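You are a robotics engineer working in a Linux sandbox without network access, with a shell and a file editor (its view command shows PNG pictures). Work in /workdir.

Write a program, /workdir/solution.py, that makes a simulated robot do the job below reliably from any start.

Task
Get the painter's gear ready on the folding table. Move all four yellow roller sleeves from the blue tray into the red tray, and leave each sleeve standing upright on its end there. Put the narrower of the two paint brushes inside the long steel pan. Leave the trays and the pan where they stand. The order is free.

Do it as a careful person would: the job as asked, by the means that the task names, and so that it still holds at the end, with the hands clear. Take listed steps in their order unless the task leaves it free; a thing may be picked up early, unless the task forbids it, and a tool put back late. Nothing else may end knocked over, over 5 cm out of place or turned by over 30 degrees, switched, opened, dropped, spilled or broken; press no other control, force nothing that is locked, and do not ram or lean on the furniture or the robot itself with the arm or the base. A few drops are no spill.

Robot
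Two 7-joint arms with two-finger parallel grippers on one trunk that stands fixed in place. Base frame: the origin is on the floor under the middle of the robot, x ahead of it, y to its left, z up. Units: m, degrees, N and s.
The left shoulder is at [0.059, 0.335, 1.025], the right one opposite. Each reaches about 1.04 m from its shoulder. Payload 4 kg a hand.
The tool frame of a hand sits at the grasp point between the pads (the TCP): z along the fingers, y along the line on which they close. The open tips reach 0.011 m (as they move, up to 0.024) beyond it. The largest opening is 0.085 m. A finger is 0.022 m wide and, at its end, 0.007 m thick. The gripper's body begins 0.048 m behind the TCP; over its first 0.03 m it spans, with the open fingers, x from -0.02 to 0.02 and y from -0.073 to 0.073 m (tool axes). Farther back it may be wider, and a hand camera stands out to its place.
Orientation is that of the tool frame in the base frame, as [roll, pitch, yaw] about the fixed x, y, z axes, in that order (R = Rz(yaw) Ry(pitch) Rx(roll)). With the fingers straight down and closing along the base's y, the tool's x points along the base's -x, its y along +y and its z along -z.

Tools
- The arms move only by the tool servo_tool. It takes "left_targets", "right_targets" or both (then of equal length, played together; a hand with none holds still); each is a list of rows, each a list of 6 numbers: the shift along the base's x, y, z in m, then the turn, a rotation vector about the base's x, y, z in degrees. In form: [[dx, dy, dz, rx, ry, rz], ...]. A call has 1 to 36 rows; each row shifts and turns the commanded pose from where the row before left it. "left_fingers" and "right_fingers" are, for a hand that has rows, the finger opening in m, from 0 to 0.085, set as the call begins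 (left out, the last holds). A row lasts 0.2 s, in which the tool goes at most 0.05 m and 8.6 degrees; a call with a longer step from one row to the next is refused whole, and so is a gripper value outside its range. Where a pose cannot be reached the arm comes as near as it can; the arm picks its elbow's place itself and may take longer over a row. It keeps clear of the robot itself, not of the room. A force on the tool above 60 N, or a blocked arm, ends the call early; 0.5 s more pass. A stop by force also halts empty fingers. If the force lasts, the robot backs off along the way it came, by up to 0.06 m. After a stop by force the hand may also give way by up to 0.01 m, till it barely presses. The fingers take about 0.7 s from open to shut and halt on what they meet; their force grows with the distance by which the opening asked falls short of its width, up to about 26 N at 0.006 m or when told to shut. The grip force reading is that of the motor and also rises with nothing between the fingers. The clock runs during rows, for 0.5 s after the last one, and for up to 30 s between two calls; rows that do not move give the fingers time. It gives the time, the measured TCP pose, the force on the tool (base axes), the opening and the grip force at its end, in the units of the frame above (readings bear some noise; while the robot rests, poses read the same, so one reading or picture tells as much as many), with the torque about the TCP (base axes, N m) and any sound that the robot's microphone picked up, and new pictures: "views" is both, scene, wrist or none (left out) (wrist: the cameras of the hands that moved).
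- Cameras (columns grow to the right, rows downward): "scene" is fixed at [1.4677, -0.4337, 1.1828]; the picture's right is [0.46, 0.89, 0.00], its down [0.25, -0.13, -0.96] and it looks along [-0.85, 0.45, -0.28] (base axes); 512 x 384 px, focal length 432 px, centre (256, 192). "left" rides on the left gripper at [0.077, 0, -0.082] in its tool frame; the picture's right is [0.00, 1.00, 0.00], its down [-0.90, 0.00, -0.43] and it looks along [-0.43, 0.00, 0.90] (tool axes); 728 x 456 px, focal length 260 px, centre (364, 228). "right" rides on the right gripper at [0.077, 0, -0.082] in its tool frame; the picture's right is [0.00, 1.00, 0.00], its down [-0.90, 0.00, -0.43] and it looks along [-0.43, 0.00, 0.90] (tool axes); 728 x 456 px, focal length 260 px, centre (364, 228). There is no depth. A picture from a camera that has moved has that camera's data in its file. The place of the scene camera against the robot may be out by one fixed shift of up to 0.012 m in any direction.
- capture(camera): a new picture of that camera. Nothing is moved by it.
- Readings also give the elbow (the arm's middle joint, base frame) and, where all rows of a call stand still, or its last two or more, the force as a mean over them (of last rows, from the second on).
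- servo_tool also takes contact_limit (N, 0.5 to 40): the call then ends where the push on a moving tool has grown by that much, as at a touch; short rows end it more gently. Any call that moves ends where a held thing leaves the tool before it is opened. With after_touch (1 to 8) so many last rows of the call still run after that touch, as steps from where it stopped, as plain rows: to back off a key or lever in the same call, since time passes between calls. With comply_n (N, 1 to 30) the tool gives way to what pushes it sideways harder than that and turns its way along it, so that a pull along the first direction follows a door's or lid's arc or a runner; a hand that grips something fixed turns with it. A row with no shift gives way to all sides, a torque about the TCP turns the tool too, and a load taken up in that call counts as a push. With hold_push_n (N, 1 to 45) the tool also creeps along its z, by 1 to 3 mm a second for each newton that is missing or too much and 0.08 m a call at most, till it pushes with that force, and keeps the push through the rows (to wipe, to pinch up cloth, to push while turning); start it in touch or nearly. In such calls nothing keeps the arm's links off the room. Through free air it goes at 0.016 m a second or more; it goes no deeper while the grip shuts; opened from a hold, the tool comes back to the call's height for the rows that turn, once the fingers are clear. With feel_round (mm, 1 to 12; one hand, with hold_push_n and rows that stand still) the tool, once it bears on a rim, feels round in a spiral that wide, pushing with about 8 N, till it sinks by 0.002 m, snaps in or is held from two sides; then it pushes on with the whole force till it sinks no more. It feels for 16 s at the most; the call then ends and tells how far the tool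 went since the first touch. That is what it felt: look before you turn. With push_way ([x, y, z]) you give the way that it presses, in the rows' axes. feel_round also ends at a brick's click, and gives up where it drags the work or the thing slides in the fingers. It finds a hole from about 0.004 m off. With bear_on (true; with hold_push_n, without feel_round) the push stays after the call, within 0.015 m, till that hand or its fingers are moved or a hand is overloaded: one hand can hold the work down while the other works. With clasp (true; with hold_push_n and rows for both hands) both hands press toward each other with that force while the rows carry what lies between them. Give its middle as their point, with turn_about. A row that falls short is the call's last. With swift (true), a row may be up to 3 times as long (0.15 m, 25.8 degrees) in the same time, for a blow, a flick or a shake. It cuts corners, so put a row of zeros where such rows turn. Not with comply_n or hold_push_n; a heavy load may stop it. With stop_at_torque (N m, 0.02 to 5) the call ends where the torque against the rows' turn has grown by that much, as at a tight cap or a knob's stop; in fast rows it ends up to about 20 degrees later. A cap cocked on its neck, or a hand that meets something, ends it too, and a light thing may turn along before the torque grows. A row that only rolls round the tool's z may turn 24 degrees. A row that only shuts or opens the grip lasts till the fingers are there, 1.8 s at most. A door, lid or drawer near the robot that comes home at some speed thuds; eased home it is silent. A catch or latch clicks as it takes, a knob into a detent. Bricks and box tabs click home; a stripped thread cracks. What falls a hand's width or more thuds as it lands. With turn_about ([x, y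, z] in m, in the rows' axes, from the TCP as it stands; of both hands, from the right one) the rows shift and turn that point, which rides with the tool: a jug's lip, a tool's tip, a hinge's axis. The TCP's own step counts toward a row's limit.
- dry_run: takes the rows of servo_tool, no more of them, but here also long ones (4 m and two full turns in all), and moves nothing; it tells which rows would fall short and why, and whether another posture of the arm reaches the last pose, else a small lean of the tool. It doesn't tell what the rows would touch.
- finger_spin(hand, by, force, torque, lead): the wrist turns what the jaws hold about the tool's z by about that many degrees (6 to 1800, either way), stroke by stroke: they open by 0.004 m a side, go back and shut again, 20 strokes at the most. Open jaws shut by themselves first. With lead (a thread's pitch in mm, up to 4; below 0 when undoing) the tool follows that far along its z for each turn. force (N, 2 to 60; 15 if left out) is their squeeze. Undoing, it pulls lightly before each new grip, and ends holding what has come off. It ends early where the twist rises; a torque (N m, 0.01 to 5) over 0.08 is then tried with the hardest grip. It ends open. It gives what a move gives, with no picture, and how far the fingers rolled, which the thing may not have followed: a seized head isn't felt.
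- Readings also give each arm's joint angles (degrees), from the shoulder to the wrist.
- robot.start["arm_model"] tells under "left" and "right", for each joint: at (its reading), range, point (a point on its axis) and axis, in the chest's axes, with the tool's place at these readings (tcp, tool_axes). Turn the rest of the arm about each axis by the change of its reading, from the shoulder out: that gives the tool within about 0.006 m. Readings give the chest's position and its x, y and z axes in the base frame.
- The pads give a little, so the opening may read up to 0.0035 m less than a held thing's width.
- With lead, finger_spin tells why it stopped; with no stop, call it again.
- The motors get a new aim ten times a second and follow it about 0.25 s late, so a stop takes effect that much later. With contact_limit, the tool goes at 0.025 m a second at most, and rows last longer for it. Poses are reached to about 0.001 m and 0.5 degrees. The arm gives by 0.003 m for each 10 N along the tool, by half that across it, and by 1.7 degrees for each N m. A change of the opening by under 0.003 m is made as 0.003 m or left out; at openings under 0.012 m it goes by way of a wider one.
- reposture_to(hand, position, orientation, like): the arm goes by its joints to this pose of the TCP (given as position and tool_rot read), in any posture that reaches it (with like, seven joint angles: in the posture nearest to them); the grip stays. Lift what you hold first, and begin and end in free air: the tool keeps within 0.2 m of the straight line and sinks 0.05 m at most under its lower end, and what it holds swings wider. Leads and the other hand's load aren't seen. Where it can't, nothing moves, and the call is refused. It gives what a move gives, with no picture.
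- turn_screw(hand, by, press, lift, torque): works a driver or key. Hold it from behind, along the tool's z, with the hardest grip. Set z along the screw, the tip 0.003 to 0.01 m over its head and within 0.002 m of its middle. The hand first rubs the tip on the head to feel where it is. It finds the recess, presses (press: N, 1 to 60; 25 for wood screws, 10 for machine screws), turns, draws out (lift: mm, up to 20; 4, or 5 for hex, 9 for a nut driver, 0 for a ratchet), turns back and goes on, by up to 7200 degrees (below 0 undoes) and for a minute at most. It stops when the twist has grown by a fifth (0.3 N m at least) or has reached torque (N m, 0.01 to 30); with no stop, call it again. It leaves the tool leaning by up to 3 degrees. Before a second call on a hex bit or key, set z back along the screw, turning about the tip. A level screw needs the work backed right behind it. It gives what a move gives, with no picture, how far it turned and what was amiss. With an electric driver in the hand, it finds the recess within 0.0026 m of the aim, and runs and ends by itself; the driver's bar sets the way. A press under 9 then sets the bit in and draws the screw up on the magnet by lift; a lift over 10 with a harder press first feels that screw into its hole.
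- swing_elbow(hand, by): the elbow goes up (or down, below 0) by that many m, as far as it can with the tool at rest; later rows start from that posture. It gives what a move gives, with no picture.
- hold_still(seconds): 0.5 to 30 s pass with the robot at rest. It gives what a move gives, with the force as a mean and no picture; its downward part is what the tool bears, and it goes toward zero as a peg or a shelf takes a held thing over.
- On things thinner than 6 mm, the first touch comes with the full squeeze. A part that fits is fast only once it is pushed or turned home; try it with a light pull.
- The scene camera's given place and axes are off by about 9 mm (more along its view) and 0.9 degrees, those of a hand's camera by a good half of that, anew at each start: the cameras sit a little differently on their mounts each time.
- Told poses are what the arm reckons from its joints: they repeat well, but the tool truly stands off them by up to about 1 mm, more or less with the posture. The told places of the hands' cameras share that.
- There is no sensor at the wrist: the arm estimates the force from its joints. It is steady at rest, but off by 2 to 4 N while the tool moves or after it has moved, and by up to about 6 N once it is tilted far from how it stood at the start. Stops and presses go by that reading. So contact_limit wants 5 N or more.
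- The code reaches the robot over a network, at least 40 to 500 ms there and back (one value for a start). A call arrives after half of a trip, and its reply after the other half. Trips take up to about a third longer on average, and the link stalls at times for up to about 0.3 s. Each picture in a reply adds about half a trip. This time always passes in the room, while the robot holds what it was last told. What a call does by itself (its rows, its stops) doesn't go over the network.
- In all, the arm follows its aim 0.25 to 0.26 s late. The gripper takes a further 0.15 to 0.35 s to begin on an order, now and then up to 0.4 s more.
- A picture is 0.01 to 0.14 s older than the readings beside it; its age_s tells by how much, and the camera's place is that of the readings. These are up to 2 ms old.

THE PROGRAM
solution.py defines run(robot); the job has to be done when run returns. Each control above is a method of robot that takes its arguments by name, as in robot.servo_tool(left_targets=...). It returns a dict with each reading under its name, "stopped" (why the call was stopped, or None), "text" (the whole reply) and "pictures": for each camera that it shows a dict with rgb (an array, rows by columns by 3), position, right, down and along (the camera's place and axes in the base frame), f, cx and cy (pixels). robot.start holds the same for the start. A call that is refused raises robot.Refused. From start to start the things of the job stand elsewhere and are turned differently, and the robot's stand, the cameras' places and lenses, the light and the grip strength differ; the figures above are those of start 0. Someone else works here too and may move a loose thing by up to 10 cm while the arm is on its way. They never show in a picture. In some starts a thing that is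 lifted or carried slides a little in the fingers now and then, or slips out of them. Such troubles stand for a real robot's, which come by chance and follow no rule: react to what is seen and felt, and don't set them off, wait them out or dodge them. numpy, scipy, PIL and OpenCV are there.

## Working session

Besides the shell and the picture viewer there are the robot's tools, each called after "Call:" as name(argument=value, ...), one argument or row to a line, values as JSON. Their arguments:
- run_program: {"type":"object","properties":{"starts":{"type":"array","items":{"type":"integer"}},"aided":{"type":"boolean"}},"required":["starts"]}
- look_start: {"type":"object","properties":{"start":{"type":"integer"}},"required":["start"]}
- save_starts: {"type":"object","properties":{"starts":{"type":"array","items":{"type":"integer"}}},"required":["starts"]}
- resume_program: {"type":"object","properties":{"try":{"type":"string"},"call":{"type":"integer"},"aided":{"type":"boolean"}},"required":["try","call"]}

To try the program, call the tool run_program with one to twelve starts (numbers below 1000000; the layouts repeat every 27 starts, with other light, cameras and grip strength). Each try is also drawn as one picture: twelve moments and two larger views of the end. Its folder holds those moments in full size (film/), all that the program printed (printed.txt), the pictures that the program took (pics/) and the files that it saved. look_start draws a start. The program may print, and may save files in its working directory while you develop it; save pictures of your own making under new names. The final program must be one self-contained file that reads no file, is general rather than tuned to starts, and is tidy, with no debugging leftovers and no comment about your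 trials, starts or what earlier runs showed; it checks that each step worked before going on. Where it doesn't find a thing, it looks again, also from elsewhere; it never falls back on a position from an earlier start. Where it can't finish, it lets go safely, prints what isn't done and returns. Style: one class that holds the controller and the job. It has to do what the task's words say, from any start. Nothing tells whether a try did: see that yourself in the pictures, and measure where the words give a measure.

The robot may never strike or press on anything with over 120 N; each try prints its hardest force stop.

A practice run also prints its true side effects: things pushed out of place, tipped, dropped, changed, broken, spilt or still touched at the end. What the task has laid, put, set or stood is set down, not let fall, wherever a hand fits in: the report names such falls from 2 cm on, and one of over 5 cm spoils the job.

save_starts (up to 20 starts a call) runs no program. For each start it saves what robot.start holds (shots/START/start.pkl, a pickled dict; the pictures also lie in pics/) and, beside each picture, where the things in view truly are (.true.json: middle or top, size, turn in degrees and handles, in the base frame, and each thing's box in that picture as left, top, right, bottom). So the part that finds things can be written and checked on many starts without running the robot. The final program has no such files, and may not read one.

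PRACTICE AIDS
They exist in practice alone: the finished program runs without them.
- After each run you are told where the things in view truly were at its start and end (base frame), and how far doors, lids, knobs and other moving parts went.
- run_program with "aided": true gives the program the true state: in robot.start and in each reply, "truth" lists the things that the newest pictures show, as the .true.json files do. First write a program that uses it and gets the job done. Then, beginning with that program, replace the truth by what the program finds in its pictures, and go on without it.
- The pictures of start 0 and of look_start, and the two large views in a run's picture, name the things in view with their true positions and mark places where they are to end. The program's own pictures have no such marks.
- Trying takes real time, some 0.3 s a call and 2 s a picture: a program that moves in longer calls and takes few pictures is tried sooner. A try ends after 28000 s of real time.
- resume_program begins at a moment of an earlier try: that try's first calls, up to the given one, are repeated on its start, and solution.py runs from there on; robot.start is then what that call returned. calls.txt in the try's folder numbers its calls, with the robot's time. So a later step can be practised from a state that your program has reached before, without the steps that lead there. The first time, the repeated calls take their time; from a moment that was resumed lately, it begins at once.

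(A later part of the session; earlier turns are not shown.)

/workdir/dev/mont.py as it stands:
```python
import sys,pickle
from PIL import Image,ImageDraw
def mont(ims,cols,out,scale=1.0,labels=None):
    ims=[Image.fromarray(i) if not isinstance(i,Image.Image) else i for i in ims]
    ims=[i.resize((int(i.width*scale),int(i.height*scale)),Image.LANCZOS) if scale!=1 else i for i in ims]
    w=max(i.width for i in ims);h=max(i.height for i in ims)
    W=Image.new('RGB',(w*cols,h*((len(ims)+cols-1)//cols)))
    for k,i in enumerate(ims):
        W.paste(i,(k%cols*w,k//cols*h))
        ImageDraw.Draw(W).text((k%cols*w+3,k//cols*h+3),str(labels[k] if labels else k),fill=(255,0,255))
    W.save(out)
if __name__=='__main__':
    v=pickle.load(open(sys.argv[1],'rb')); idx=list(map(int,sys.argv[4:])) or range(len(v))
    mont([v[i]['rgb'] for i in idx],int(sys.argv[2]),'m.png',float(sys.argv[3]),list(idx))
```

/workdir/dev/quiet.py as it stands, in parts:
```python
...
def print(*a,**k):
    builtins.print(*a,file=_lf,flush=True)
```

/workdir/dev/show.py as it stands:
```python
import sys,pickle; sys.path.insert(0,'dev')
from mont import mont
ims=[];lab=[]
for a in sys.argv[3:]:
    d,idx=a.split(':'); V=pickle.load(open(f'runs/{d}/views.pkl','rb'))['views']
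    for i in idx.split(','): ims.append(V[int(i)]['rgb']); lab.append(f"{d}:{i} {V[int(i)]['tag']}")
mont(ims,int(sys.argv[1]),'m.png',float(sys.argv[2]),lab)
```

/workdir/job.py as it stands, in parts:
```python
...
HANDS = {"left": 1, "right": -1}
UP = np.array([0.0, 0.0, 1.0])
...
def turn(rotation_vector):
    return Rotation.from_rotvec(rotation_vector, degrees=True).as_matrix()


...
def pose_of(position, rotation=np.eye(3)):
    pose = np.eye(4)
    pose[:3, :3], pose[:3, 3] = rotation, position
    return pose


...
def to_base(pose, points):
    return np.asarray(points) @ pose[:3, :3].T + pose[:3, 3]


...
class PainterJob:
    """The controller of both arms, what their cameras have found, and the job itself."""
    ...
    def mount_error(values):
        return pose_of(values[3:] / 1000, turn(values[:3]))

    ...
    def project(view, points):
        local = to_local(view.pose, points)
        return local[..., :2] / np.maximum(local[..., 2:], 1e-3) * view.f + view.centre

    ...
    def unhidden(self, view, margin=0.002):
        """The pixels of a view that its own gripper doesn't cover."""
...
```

View /workdir/m.png

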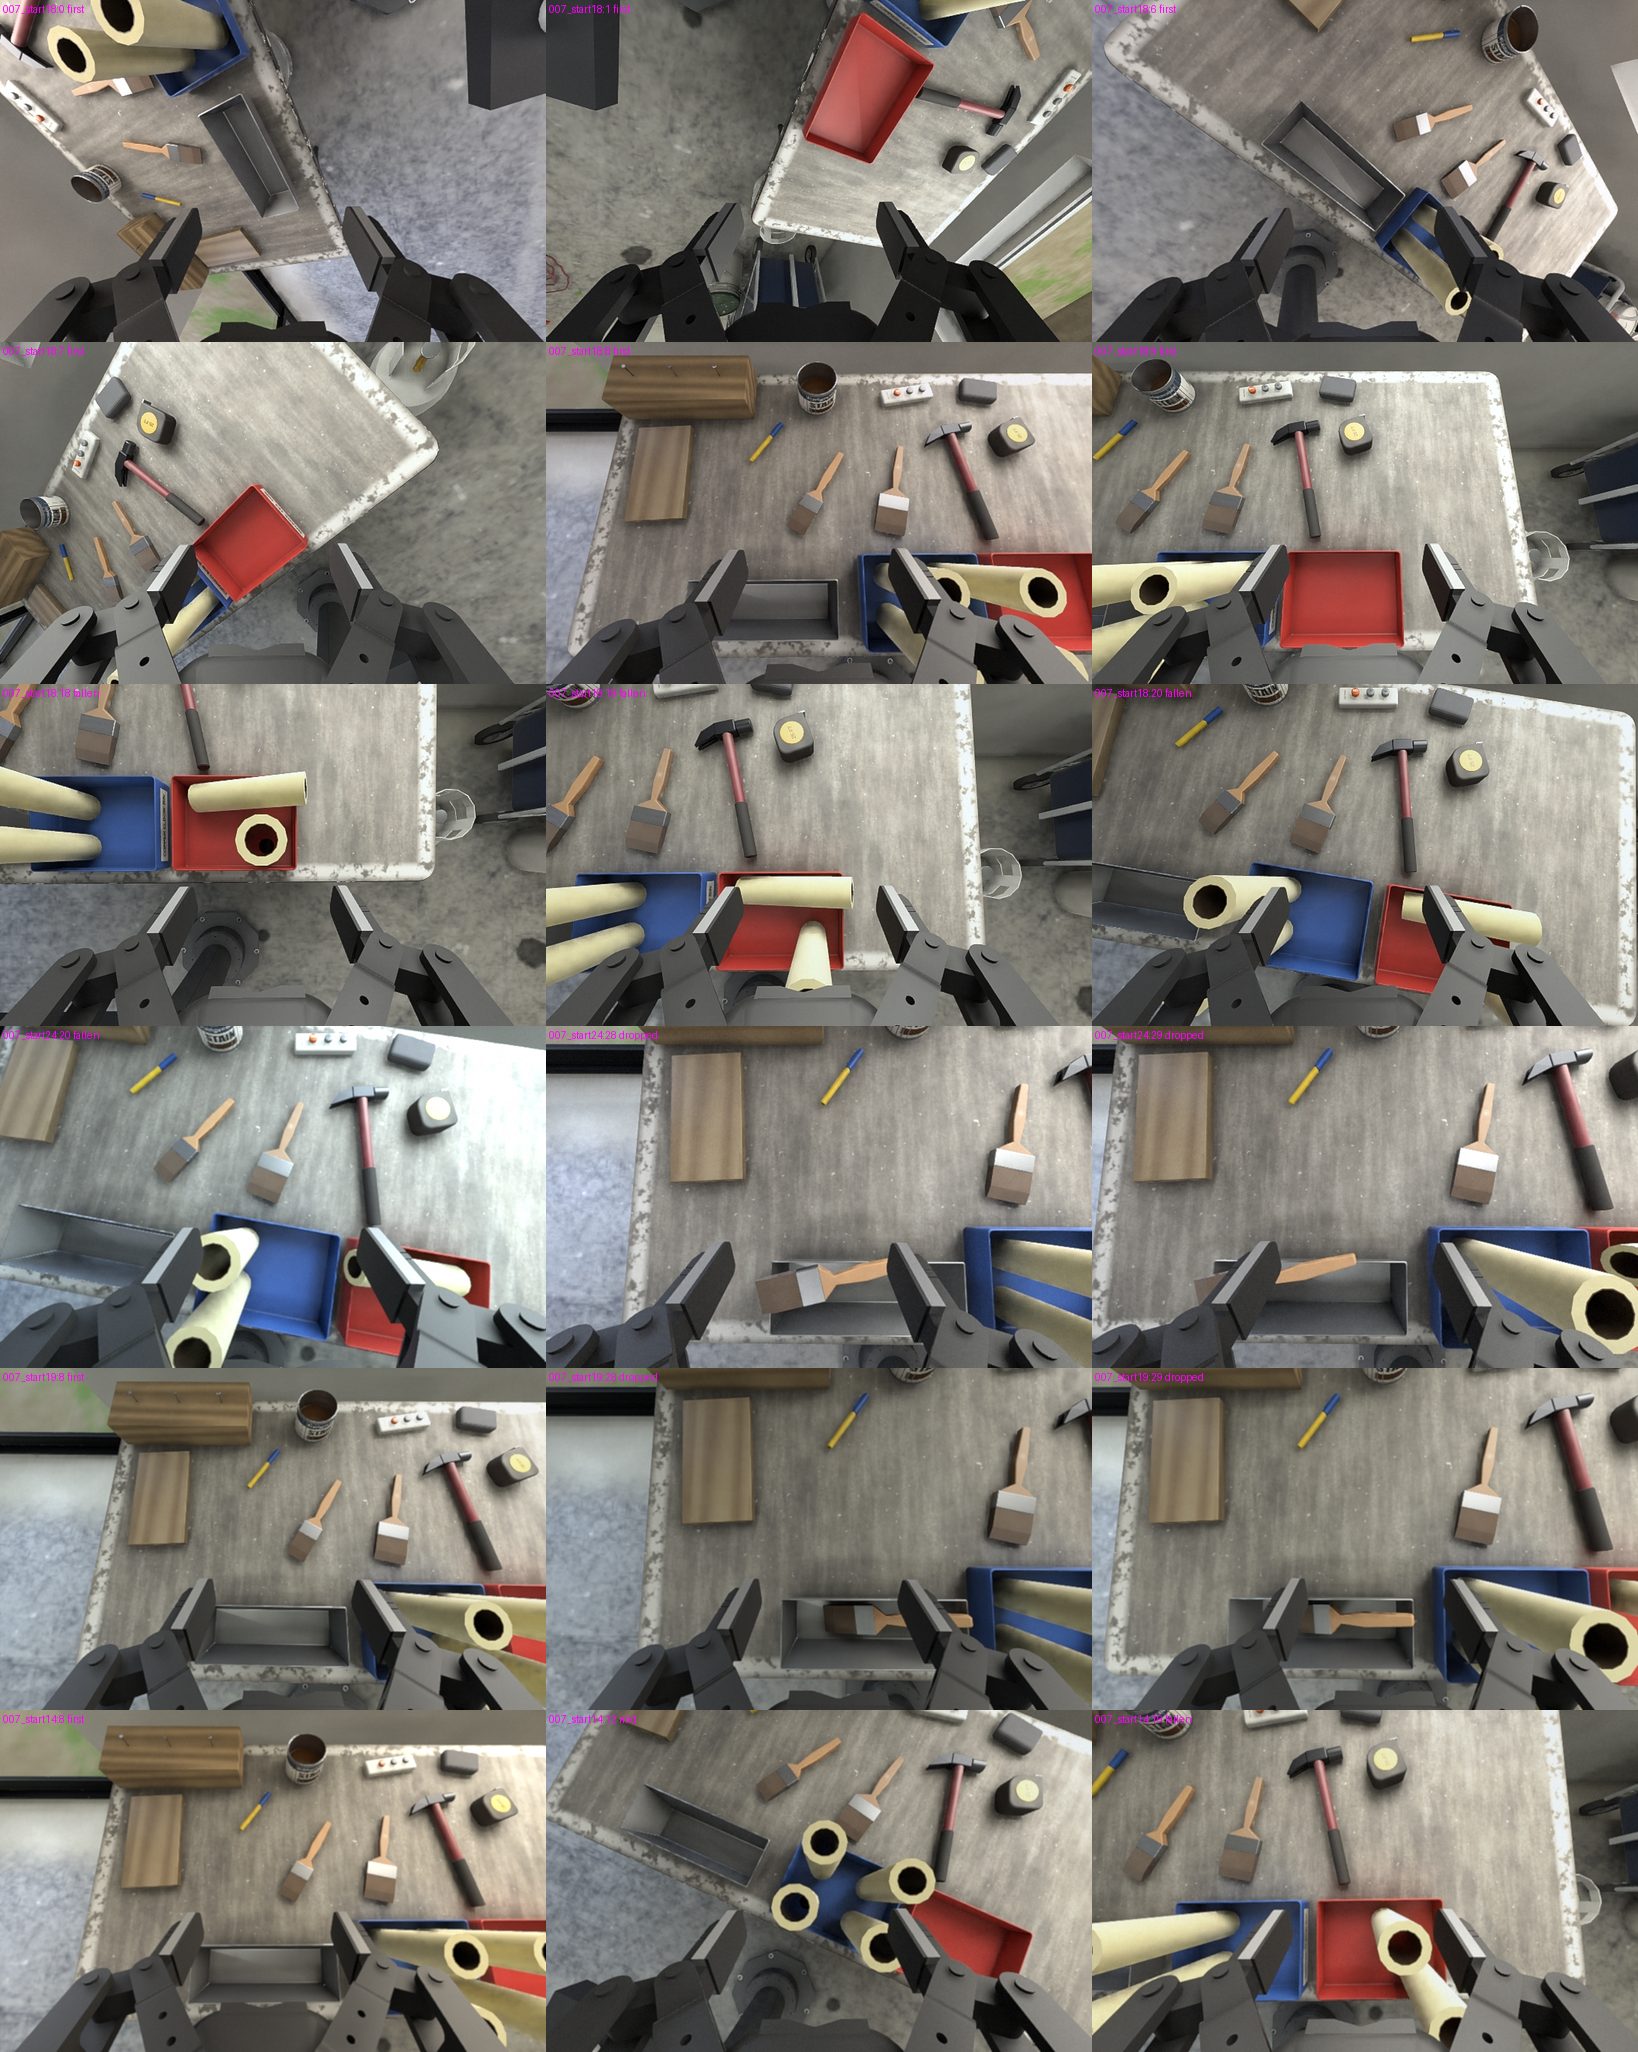

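```bash
cd /workdir
cat > dev/off.py <<'E'
import sys,pickle,glob,time,numpy as np,cv2
sys.path.insert(0,'/workdir'); sys.path.insert(0,'/workdir/dev')
from job import *
from mont import mont
class Fake:
    def __init__(s,st): s.start=st
def load(d):
    D=pickle.load(open(f'{d}/views.pkl','rb')); j=PainterJob(Fake(D['start'])); j.mount=D['mount']; j.table=D['table']
    V=[Record(**v) for v in D['views']]
    for v in V: v.pose=v.told@j.mount_error(j.mount[v.hand]); v.maps=None
    if hasattr(j,'balance_colours'): j.balance_colours([v for v in V if v.tag=='first'] or V[:10])
    return j,V
def true(V,name):
    out=[]
    for v in V:
        for t in v.truth:
            if t['name']==name and 'centre' in t and not any(np.linalg.norm(np.array(t['centre'])-o['centre'])<0.01 for o in out): out.append(t)
    return out
def tpose(t): return pose_of(t['centre'],turn(t['yaw']*UP))
E
cat > dev/col.py <<'E'
from off import *
S={}
for d in sorted(glob.glob('runs/007*')):
    j,V=load(d); F=[v for v in V if v.tag in('first','mid')]
    G={}
    for h in HANDS:
        px=np.concatenate([v.rgb[:280:4,::4].reshape(-1,3) for v in F if v.hand==h]).astype(float)
        ok=(px.max(1)<240)&(px.min(1)>50)&(px.max(1)<1.35*px.min(1))
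        G[h]=np.median(px[ok]/px[ok].mean(1,keepdims=True),0)
    print(d,{h:g.round(2).tolist() for h,g in G.items()})
    a=np.linspace(0,6.28,12)
    pts={'ring':np.concatenate([to_base(tpose(t),np.c_[0.023*np.cos(a),0.023*np.sin(a),a*0+0.115]) for t in true(F,'roller sleeve')]),
     'handle':np.concatenate([to_base(tpose(t),[[x,0,0.007] for x in(-0.09,-0.06,-0.03,0.018)]) for n in('sash brush','wide paint brush') for t in true(F,n)]),
     'bristle':np.concatenate([to_base(tpose(t),[[x,0,0.007] for x in(0.07,0.09,0.11)]) for n in('sash brush','wide paint brush') for t in true(F,n)]),
     'red':to_base(tpose(true(F,'brass tee bin')[0]),[[x,y,0.03] for x in(-0.07,0,0.07) for y in(-0.1,0,0.1)]),
     'oak':to_base(tpose(true(F,'oak tread sample')[0]),[[x,y,0.01] for x in(-0.1,-0.05,0,0.05,0.1) for y in(-0.04,0,0.04)]),
     'table':to_base(tpose(true(F,'sash brush')[0]),[[x,y,-0.008] for x in(-0.1,-0.05,0,0.05,0.1) for y in(-0.07,0.06)])}
    for v in F[4:]:
        m=j.unhidden(v)
        for k,p in pts.items():
            if k!='ring' and v.hand!=('right' if k=='red' else 'left'): continue
            uv=np.round(j.project(v,p)).astype(int); ok=(uv[:,0]>=0)&(uv[:,0]<728)&(uv[:,1]>=0)&(uv[:,1]<456); uv=uv[ok]; uv=uv[m[uv[:,1],uv[:,0]]>0]
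            S.setdefault(k,[]).extend(v.rgb[uv[:,1],uv[:,0]]/G[v.hand])
for k,p in S.items():
    p=np.array(p); r,g,b=p.T; s=p.mean(1)+10
    print(k,len(p),*[f'{n} {np.percentile(q,[2,10,50,90,98]).round(2)}' for n,q in(('L',s),('(r-g)',(r-g)/s),('(g-b)',(g-b)/s))])
j,V=load('runs/007_start24'); ims=[]
for i in (8,14,15,25):
    im=V[i].rgb.copy(); m=j.unhidden(V[i]); im[m==0]=im[m==0]*0.6+np.array([0,100,0]); ims.append(im)
mont(ims,2,'m.png',0.8)
E
cd /workdir; PYTHONPATH=dev python3 dev/col.py; grep -h "held thing" runs/007*/log.txt | cut -c1-140
```

```text
  53.5 r n6 [0.5964, -0.2925, 0.9753] tw0 ti29 err8.5 o0.0344 g11.6 F[-2.1, -1.8, 1.5] j[-10, 20, -20, 106, 20, 29, -22]  stopped in row 6 (
  105.8 l n10 [0.901, 0.0612, 0.8343] tw-30 ti44 err45.4 o0.0 g22.5 F[-1.2, -1.4, -1.0] j[6, 69, -23, 47, 13, 24, 14]  stopped in row 6 (lefTraceback (most recent call last):
  File "/workdir/dev/col.py", line 1, in <module>
    from off import *
  File "/workdir/dev/off.py", line 1, in <module>
    import sys,pickle,glob,time,numpy as np,cv2
ModuleNotFoundError: No module named 'cv2'
```

View /workdir/m.png

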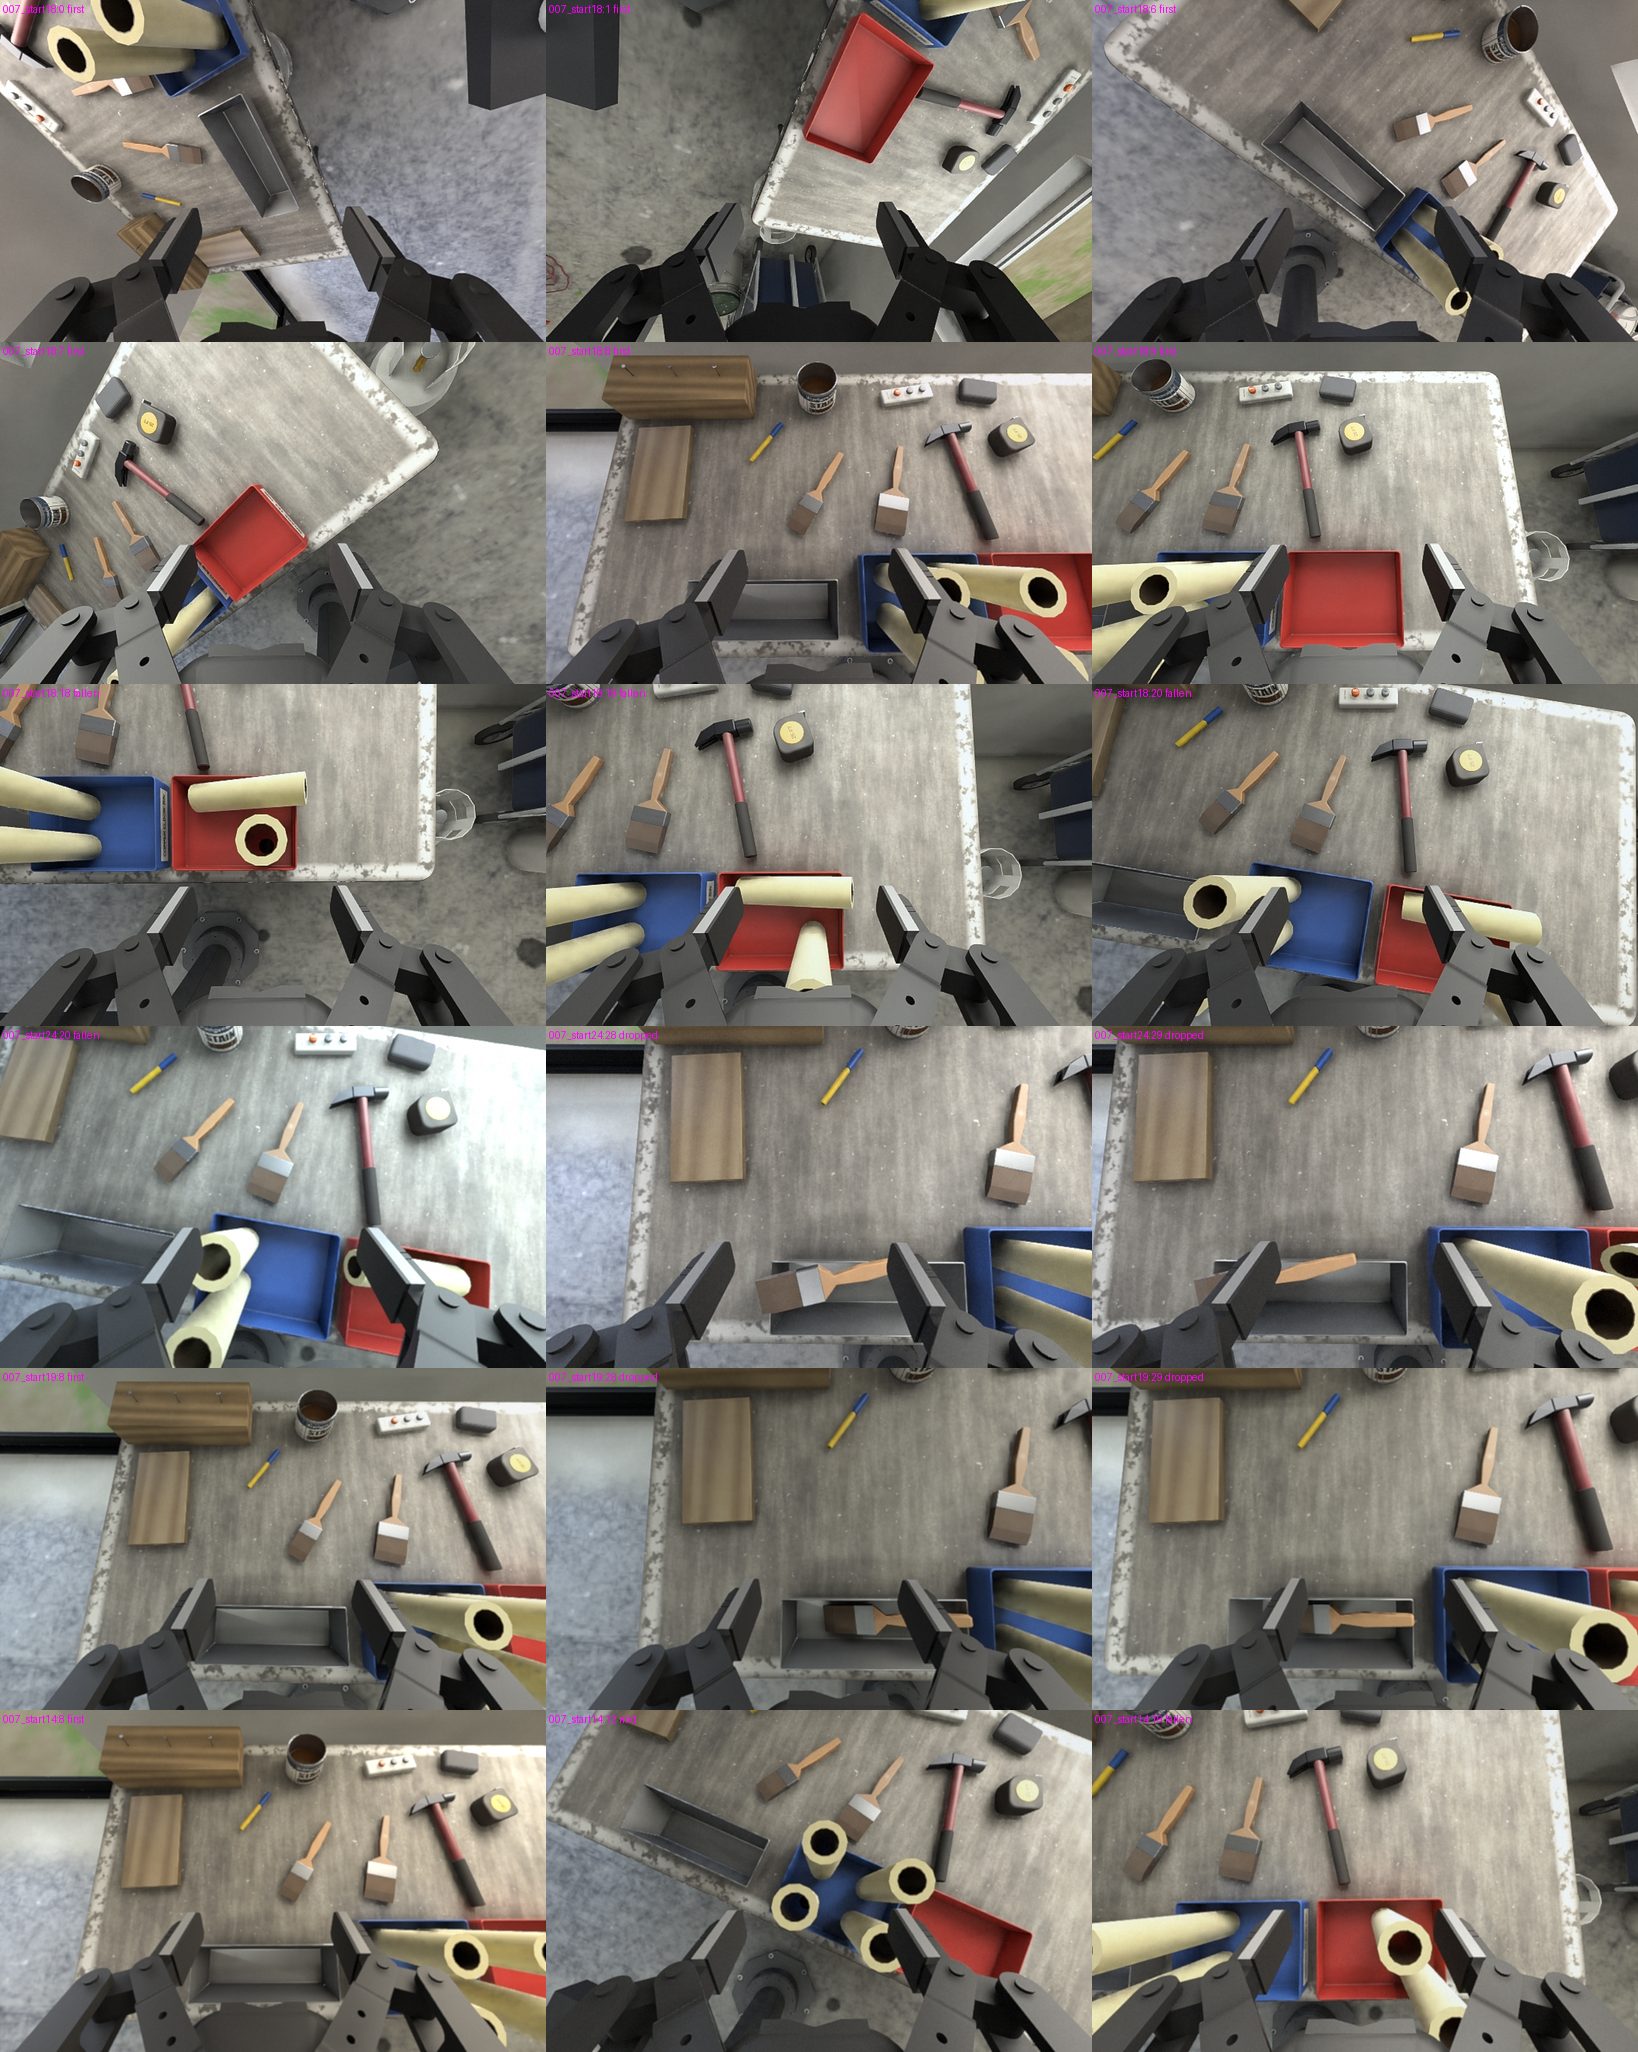

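```bash
cd /workdir; cat src/00_head.py; cat src/10_motion.py
```

```text
"""Stand the four roller sleeves in the red tray and lay the narrow brush in the steel pan.

The hand cameras are calibrated from a first survey. Known shapes are then fitted to their
pictures, and every pick and place is chosen for reach and clearance, looked at again from
close by, and checked afterwards. Lengths are in m and angles in degrees, in the base frame.
"""
from itertools import combinations, product
from types import SimpleNamespace as Record

import cv2
import numpy as np
from scipy.optimize import least_squares
from scipy.spatial.transform import Rotation

HANDS = {"left": 1, "right": -1}
UP = np.array([0.0, 0.0, 1.0])

# Sizes of the things. A container's x runs along its length, from the middle of its foot.
SLEEVE_RADIUS, SLEEVE_BORE, SLEEVE_LENGTH, SLEEVE_COUNT = 0.0283, 0.018, 0.23, 4
TRAY = Record(rim=(0.125, 0.095), foot=(0.125, 0.095), height=0.06, wall=0.005)
PAN = Record(rim=(0.149, 0.054), foot=(0.134, 0.039), height=0.08, wall=0.002)
FLOOR = 0.004
SLOTS = ((-0.064, -0.045), (-0.064, 0.045), (0.064, -0.045), (0.064, 0.045))
# A brush's x runs from its middle toward the bristles; the handle is given as (x, half width).
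BRUSH_END, BRUSH_THICKNESS, FERRULE = 0.12, 0.015, (0.026, 0.06)
HANDLE = ((-0.119, 0.007), (-0.041, 0.0118), (0.006, 0.0068))

# The arm and its gripper.
WRIST_BACK, WRIST_REACH, WIDE_OPEN = 0.31, 0.715, 0.085


def unit(vector):
    return vector / np.linalg.norm(vector, axis=-1, keepdims=True)


def turn(rotation_vector):
    return Rotation.from_rotvec(rotation_vector, degrees=True).as_matrix()


def turn_of(rotation):
    return Rotation.from_matrix(rotation).as_rotvec(degrees=True)


def bearing(vector):
    return float(np.degrees(np.arctan2(vector[1], vector[0])))


def pose_of(position, rotation=np.eye(3)):
    pose = np.eye(4)
    pose[:3, :3], pose[:3, 3] = rotation, position
    return pose


def shifted(pose, shift):
    return pose_of(pose[:3, 3] + shift, pose[:3, :3])


def to_base(pose, points):
    return np.asarray(points) @ pose[:3, :3].T + pose[:3, 3]


def to_local(pose, points):
    return (np.asarray(points) - pose[:3, 3]) @ pose[:3, :3]


def attitude(twist, tilt, toward=None):
    """Fingers down and camera toward `twist`, then tilted toward a bearing (by default the same)."""
    side = np.radians(twist if toward is None else toward)
    swing = turn(tilt * np.array([np.sin(side), -np.cos(side), 0.0]))
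    return swing @ turn(twist * UP) @ np.diag([1.0, -1.0, -1.0])


def tilt_of(pose):
    return float(np.degrees(np.arccos(np.clip(-pose[2, 2], -1, 1))))


def twist_of(pose):
    return bearing((pose[0, 0] - pose[1, 1], pose[1, 0] + pose[0, 1]))


def between(start, end, shares):
    """Poses at these shares of the straight way from one pose to another."""
    shares = np.asarray(shares, float)[:, None]
    poses = np.tile(np.eye(4), (len(shares), 1, 1))
    poses[:, :3, :3] = turn(shares * turn_of(end[:3, :3] @ start[:3, :3].T)) @ start[:3, :3]
    poses[:, :3, 3] = start[:3, 3] + shares * (end[:3, 3] - start[:3, 3])
    return poses


def gap(start, end):
    """Distance and angle between two poses."""
    cosine = (np.sum(end[:3, :3] * start[:3, :3]) - 1) / 2
    return np.linalg.norm(end[:3, 3] - start[:3, 3]), np.degrees(np.arccos(np.clip(cosine, -1, 1)))


class PainterJob:
    """The controller of both arms, what their cameras have found, and the job itself."""

    def __init__(self, robot):
        self.robot = robot
        self.state = dict(robot.start)
        self.aim = {hand: self.tool(hand) for hand in HANDS}
        chest = np.array(self.state["chest position"])
        arms = self.state["arm_model"]
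        self.shoulder = {hand: chest + arms[hand]["point"][1] for hand in HANDS}
        self.mount = {hand: np.zeros(6) for hand in HANDS}
        self.table = None
        self.red = self.blue = self.pan = self.brush = self.other_brush = None
        self.sleeves = []
        self.clutter = None
        self.load = {hand: None for hand in HANDS}

    # ---------------------------------------------------------------- moving the arms

    def tool(self, hand):
        rotation = Rotation.from_euler("xyz", self.state[hand + "_tool_rot"], degrees=True)
        return pose_of(self.state[hand + "_position"], rotation.as_matrix())

    def opening(self, hand):
        return self.state[hand + "_opening"]

    @staticmethod
    def rows_through(poses):
        return [[*map(float, b[:3, 3] - a[:3, 3]), *map(float, turn_of(b[:3, :3] @ a[:3, :3].T))]
                for a, b in zip(poses, poses[1:])]

    def servo(self, tracks, **options):
        """Play one pose a row for each hand in `tracks`; returns why it stopped, or None."""
        for first in range(0, len(next(iter(tracks.values()))), 36):
            parts = {hand: list(track[first:first + 36]) for hand, track in tracks.items()}
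            targets = {hand + "_targets": self.rows_through([self.aim[hand], *part])
                       for hand, part in parts.items()}
            reply = self.robot.servo_tool(**targets, **options)
            self.state.update(reply)
            stopped = reply["stopped"]
            for hand, part in parts.items():
                off, angle = gap(self.tool(hand), part[-1])
                if not stopped and (off > 0.008 or angle > 3):
                    stopped = "fell short"
                self.aim[hand] = self.tool(hand) if stopped else part[-1]
            if stopped:
                return stopped
        return None

    def track(self, hand, waypoints, step=0.045, at_least=1):
        """One pose a row through the waypoints, easing into and out of each leg."""
        poses, start = [], self.aim[hand]
        for end in waypoints:
            distance, angle = gap(start, end)
            count = max(int(np.ceil(1.5 * max(distance / step, angle / min(8.2, 250 * step)))), at_least)
            share = np.arange(1, count + 1) / count
            poses.extend(between(start, end, share * share * (3 - 2 * share)))
            start = end
        return poses

    def move(self, hand, *waypoints, step=0.045, fingers=None):
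        options = {} if fingers is None else {hand + "_fingers": fingers}
        poses = self.track(hand, waypoints, step)
        return self.servo({hand: poses + poses[-1:]}, **options)

    def move_both(self, goals):
        count = max(len(self.track(hand, [goal])) for hand, goal in goals.items())
        return self.servo({hand: self.track(hand, [goal], at_least=count) + [goal]
                           for hand, goal in goals.items()})

    def feel(self, hand, goal, force=6.0):
        """Go slowly toward the goal; returns why the hand stopped before it, or None."""
        count = int(gap(self.aim[hand], goal)[0] / 0.004) + 1
        track = between(self.aim[hand], goal, np.arange(1, count + 1) / count)
        return self.servo({hand: track}, contact_limit=force)

    def set_fingers(self, hand, opening, rows=5):
        self.servo({hand: [self.aim[hand]] * rows}, **{hand + "_fingers": float(opening)})

    def reachable(self, hand, waypoints):
        """Whether the arm's own controller can follow these waypoints from where it is."""
        rows = self.rows_through([self.aim[hand], *waypoints])
        try:
            return "fall short" not in self.robot.dry_run(**{hand + "_targets": rows})["text"]
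        except self.robot.Refused:
            return False
```

```bash
cd /workdir; cat src/20_camera.py src/60_survey.py src/99_run.py; cat build.sh; cat dev/hook.py dev/off.py dev/show.py dev/col.py
```

```text
    # ---------------------------------------------------------------- cameras

    def snap(self, hand):
        """A new picture of a hand's camera, as a view."""
        picture = self.robot.capture(camera=hand)["pictures"][hand]
        axes = np.array([picture["right"], picture["down"], picture["along"]]).T
        view = Record(hand=hand, rgb=np.asarray(picture["rgb"], np.uint8), f=picture["f"],
                      centre=np.array([picture["cx"], picture["cy"]]) - 0.5,
                      told=pose_of(picture["position"], axes), tool=self.tool(hand),
                      opening=self.opening(hand), maps=None)
        view.pose = view.told @ self.mount_error(self.mount[hand])
        return view

    @staticmethod
    def mount_error(values):
        return pose_of(values[3:] / 1000, turn(values[:3]))

    @staticmethod
    def project(view, points):
        local = to_local(view.pose, points)
        return local[..., :2] / np.maximum(local[..., 2:], 1e-3) * view.f + view.centre

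    @staticmethod
    def rays(view, pixels):
        flat = (np.asarray(pixels, float) - view.centre) / view.f
        return unit(np.concatenate([flat, np.ones_like(flat[..., :1])], -1))

    def match_features(self, views):
        """Rays to the same features in pairs of views: (first view, second view, ray, ray)."""
        detector, found = cv2.SIFT_create(1200, contrastThreshold=0.015), []
        for view in views:
            grey = cv2.GaussianBlur(cv2.cvtColor(view.rgb, cv2.COLOR_RGB2GRAY), (0, 0), 0.6)
            keys, marks = detector.detectAndCompute(grey, self.unhidden(view, margin=0.012))
            found.append((self.rays(view, [np.array(key.pt) - 0.25 for key in keys]), marks)
                         if len(keys) > 2 else None)
        matches = []
        for i, j in combinations(range(len(views)), 2):
            if found[i] and found[j]:
                matches += [(i, j, found[i][0][best.queryIdx], found[j][0][best.trainIdx])
                            for best, second in cv2.BFMatcher().knnMatch(found[i][1], found[j][1], k=2)
                            if best.distance < 0.72 * second.distance]
        return [np.array(column) for column in zip(*matches)]

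    def calibrate(self, views):
        """Find how both cameras really sit on their hands, and the table's height."""
        matches = self.match_features(views)
        if not matches:
            return False

        def meet(values):
            errors = {hand: self.mount_error(part) for hand, part in zip(HANDS, values.reshape(2, 6))}
            poses = np.array([view.told @ errors[view.hand] for view in views])
            first, second = poses[matches[0]], poses[matches[1]]
            a = np.einsum("nij,nj->ni", first[:, :3, :3], matches[2])
            b = np.einsum("nij,nj->ni", second[:, :3, :3], matches[3])
            base, normal = second[:, :3, 3] - first[:, :3, 3], np.cross(a, b)
            spread = np.linalg.norm(normal, axis=1) + 1e-9
            ranges = np.array([np.sum(np.cross(base, ray) * normal, 1) for ray in (b, a)]) / spread ** 2
            miss = np.sum(base * normal, 1) / spread / (np.hypot(*ranges) + 1e-9) * views[0].f
            return miss, first[:, :3, 3] + a * ranges[0][:, None], ranges.min(0), spread

        miss, _, ranges, spread = meet(np.zeros(12))
        sound = (abs(miss) < 15) & (ranges > 0.15) & (ranges < 2) & (spread > 0.05)
        matches = [column[sound] for column in matches]
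        values, usual = np.zeros(12), np.tile([0.5, 0.5, 0.5, 4, 4, 8], 2)
        for tolerance in (2.0, 0.4):
            values = least_squares(lambda v: np.r_[meet(v)[0], 0.3 * v / usual], values,
                                   loss="cauchy", f_scale=tolerance, x_scale=usual).x
        miss, points, _, spread = meet(values)
        good = abs(miss) < 0.7
        heights = points[good & (spread > 0.15) & (points[:, 0] > 0.3) & (points[:, 2] > 0.4), 2]
        hands = np.array([view.hand for view in views])[matches[0][good]]
        if len(heights) < 100 or min(np.sum(hands == hand) for hand in HANDS) < 100:
            return False
        table = heights[np.argmax([np.sum(abs(heights - z) < 0.003) for z in heights])]
        self.table = float(np.median(heights[abs(heights - table) < 0.004]))
        self.mount = dict(zip(HANDS, values.reshape(2, 6)))
        for view in views:
            view.pose = view.told @ self.mount_error(self.mount[view.hand])
        return True

    @staticmethod
    def links(opening):
        """One side of the gripper as bars in the tool frame: (y, z) to (y, z), half width, half depth."""
        swing = np.arcsin((opening / 2 - 0.0055) / 0.0575)
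        drive = np.radians(40) - swing
        joint = np.array([opening / 2 + 0.0077, 0.0575 * np.cos(swing) - 0.0775])
        heel = joint + [0.018, -0.0065]
        knuckle = np.array([0.0306, -0.0835]) + 0.0318 * np.array([np.cos(drive - 0.13), np.sin(drive - 0.13)])
        pad = np.array([opening / 2 + 0.0036, joint[1]])
        return [(pad + [0, 0.008], pad + [0, 0.0412], 0.011, 0.0036),
                (joint + [0.001, 0.018], joint, 0.0135, 0.006),
                (joint + [0.002, 0.012], heel, 0.0135, 0.006),
                (joint, np.array([0.0132, -0.0775]), 0.0195, 0.006),
                (heel, knuckle, 0.011, 0.0055),
                (knuckle, np.array([0.0306, -0.0835]), 0.011, 0.006)]

    def unhidden(self, view, margin=0.002):
        """The pixels of a view that its own gripper doesn't cover."""
        mask = np.full(view.rgb.shape[:2], 255, np.uint8)
        palm = (np.array([0.0, -0.075]), np.array([0.03, -0.075]), 0.03, 0.012)
        for (start, end, width, depth), side in product([*self.links(view.opening), palm], (1, -1)):
            corners = [(x * (width + margin), side * (y + dy * (depth + margin)), z + dz * (depth + margin))
                       for y, z in (start, end) for x, dy, dz in product((-1, 1), repeat=3)]
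            pixels = np.clip(self.project(view, to_base(view.tool, corners)), -4000, 4000)
            cv2.fillConvexPoly(mask, cv2.convexHull(np.int32(pixels)), 0)
        return mask

    # ---------------------------------------------------------------- the job

    def first_views(self):
        """Turn the cameras to the far side of the hands, taking pictures from changing angles."""
        height = max(self.aim[hand][2, 3] for hand in HANDS)
        self.move_both({hand: shifted(self.aim[hand], (max(height, 1.12) - self.aim[hand][2, 3]) * UP)
                        for hand in HANDS})
        wound = {hand: np.sign(arm["at"][6] * arm["axis"][6][2]) for hand, arm in self.state["arm_model"].items()}
        views = []
        for x, y, twist, tilt in ((0.48, 0.30, 115, 12), (0.54, 0.30, 55, 25), (0.56, 0.38, 0, 48),
                                  (0.62, 0.42, -45, 22), (0.72, 0.27, 0, 38)):
            goals = {hand: pose_of((x, side * y, 1.12), attitude(wound[hand] * twist, tilt, 0))
                     for hand, side in HANDS.items()}
            stopped = self.move_both(goals)
            if stopped:
                raise RuntimeError("the arms were stopped while looking round: " + stopped)
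            views += [self.snap(hand) for hand in HANDS]
        return views


def run(robot):
    PainterJob(robot).run()
#!/bin/bash
cd /workdir; cat src/*.py > job.py; cat job.py "$@" > solution.py

# ---- dev harness
import pickle, builtins, time
_lf=open('log.txt','w')
def log(*a): builtins.print(*a,file=_lf,flush=True)
class Dev(PainterJob):
    def __init__(s,robot):
        s.views=[]; s.truth=[]; s.tag=''
        cap=robot.capture
        def capture(**k):
            r=cap(**k); s.truth=r.get('truth') or []; return r
        robot.capture=capture
        super().__init__(robot)
    def snap(s,hand):
        v=super().snap(hand); s.views.append(dict(vars(v),truth=s.truth,tag=s.tag,clock=s.state['clock'])); return v
    def servo(s,tracks,**o):
        r=super().servo(tracks,**o)
        for h in tracks:
            T=s.tool(h); log(f"  {s.state['clock']:.1f} {h[0]} n{len(tracks[h])} {np.round(T[:3,3],4).tolist()} tw{twist_of(T):.0f} ti{tilt_of(T):.0f} err{1000*gap(T,tracks[h][-1])[0]:.1f} o{s.opening(h)} g{s.state[h+'_grip_force']} F{s.state[h+'_wrist_force']} j{[round(a) for a in s.state[h+'_joint angles']]}",o or '',(r or '')[:90])
        extra=[l for l in s.state['text'].split('\n') if not l.startswith(('left_','right_','chest','clock','stopped','truth')) and 'joints allow' not in l]
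        if extra: log('   TEXT',str(extra)[:300])
        return r
    def save(s):
        pickle.dump(dict(views=s.views,start={k:v for k,v in s.robot.start.items() if k!='pictures'},mount=s.mount,table=s.table),open('views.pkl','wb'))
    def true(s,name): return [t for t in s.truth if t['name']==name and 'centre' in t]
import sys,pickle,glob,time,numpy as np,cv2
sys.path.insert(0,'/workdir'); sys.path.insert(0,'/workdir/dev')
from job import *
from mont import mont
class Fake:
    def __init__(s,st): s.start=st
def load(d):
    D=pickle.load(open(f'{d}/views.pkl','rb')); j=PainterJob(Fake(D['start'])); j.mount=D['mount']; j.table=D['table']
    V=[Record(**v) for v in D['views']]
    for v in V: v.pose=v.told@j.mount_error(j.mount[v.hand]); v.maps=None
    if hasattr(j,'balance_colours'): j.balance_colours([v for v in V if v.tag=='first'] or V[:10])
    return j,V
def true(V,name):
    out=[]
    for v in V:
        for t in v.truth:
            if t['name']==name and 'centre' in t and not any(np.linalg.norm(np.array(t['centre'])-o['centre'])<0.01 for o in out): out.append(t)
    return out
def tpose(t): return pose_of(t['centre'],turn(t['yaw']*UP))
import sys,pickle; sys.path.insert(0,'dev')
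from mont import mont
ims=[];lab=[]
for a in sys.argv[3:]:
    d,idx=a.split(':'); V=pickle.load(open(f'runs/{d}/views.pkl','rb'))['views']
    for i in idx.split(','): ims.append(V[int(i)]['rgb']); lab.append(f"{d}:{i} {V[int(i)]['tag']}")
mont(ims,int(sys.argv[1]),'m.png',float(sys.argv[2]),lab)
from off import *
S={}
for d in sorted(glob.glob('runs/007*')):
    j,V=load(d); F=[v for v in V if v.tag in('first','mid')]
    G={}
    for h in HANDS:
        px=np.concatenate([v.rgb[:280:4,::4].reshape(-1,3) for v in F if v.hand==h]).astype(float)
        ok=(px.max(1)<240)&(px.min(1)>50)&(px.max(1)<1.35*px.min(1))
        G[h]=np.median(px[ok]/px[ok].mean(1,keepdims=True),0)
    print(d,{h:g.round(2).tolist() for h,g in G.items()})
    a=np.linspace(0,6.28,12)
    pts={'ring':np.concatenate([to_base(tpose(t),np.c_[0.023*np.cos(a),0.023*np.sin(a),a*0+0.115]) for t in true(F,'roller sleeve')]),
     'handle':np.concatenate([to_base(tpose(t),[[x,0,0.007] for x in(-0.09,-0.06,-0.03,0.018)]) for n in('sash brush','wide paint brush') for t in true(F,n)]),
     'bristle':np.concatenate([to_base(tpose(t),[[x,0,0.007] for x in(0.07,0.09,0.11)]) for n in('sash brush','wide paint brush') for t in true(F,n)]),
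     'red':to_base(tpose(true(F,'brass tee bin')[0]),[[x,y,0.03] for x in(-0.07,0,0.07) for y in(-0.1,0,0.1)]),
     'oak':to_base(tpose(true(F,'oak tread sample')[0]),[[x,y,0.01] for x in(-0.1,-0.05,0,0.05,0.1) for y in(-0.04,0,0.04)]),
     'table':to_base(tpose(true(F,'sash brush')[0]),[[x,y,-0.008] for x in(-0.1,-0.05,0,0.05,0.1) for y in(-0.07,0.06)])}
    for v in F[4:]:
        m=j.unhidden(v)
        for k,p in pts.items():
            if k!='ring' and v.hand!=('right' if k=='red' else 'left'): continue
            uv=np.round(j.project(v,p)).astype(int); ok=(uv[:,0]>=0)&(uv[:,0]<728)&(uv[:,1]>=0)&(uv[:,1]<456); uv=uv[ok]; uv=uv[m[uv[:,1],uv[:,0]]>0]
            S.setdefault(k,[]).extend(v.rgb[uv[:,1],uv[:,0]]/G[v.hand])
for k,p in S.items():
    p=np.array(p); r,g,b=p.T; s=p.mean(1)+10
    print(k,len(p),*[f'{n} {np.percentile(q,[2,10,50,90,98]).round(2)}' for n,q in(('L',s),('(r-g)',(r-g)/s),('(g-b)',(g-b)/s))])
j,V=load('runs/007_start24'); ims=[]
for i in (8,14,15,25):
    im=V[i].rgb.copy(); m=j.unhidden(V[i]); im[m==0]=im[m==0]*0.6+np.array([0,100,0]); ims.append(im)
mont(ims,2,'m.png',0.8)
```

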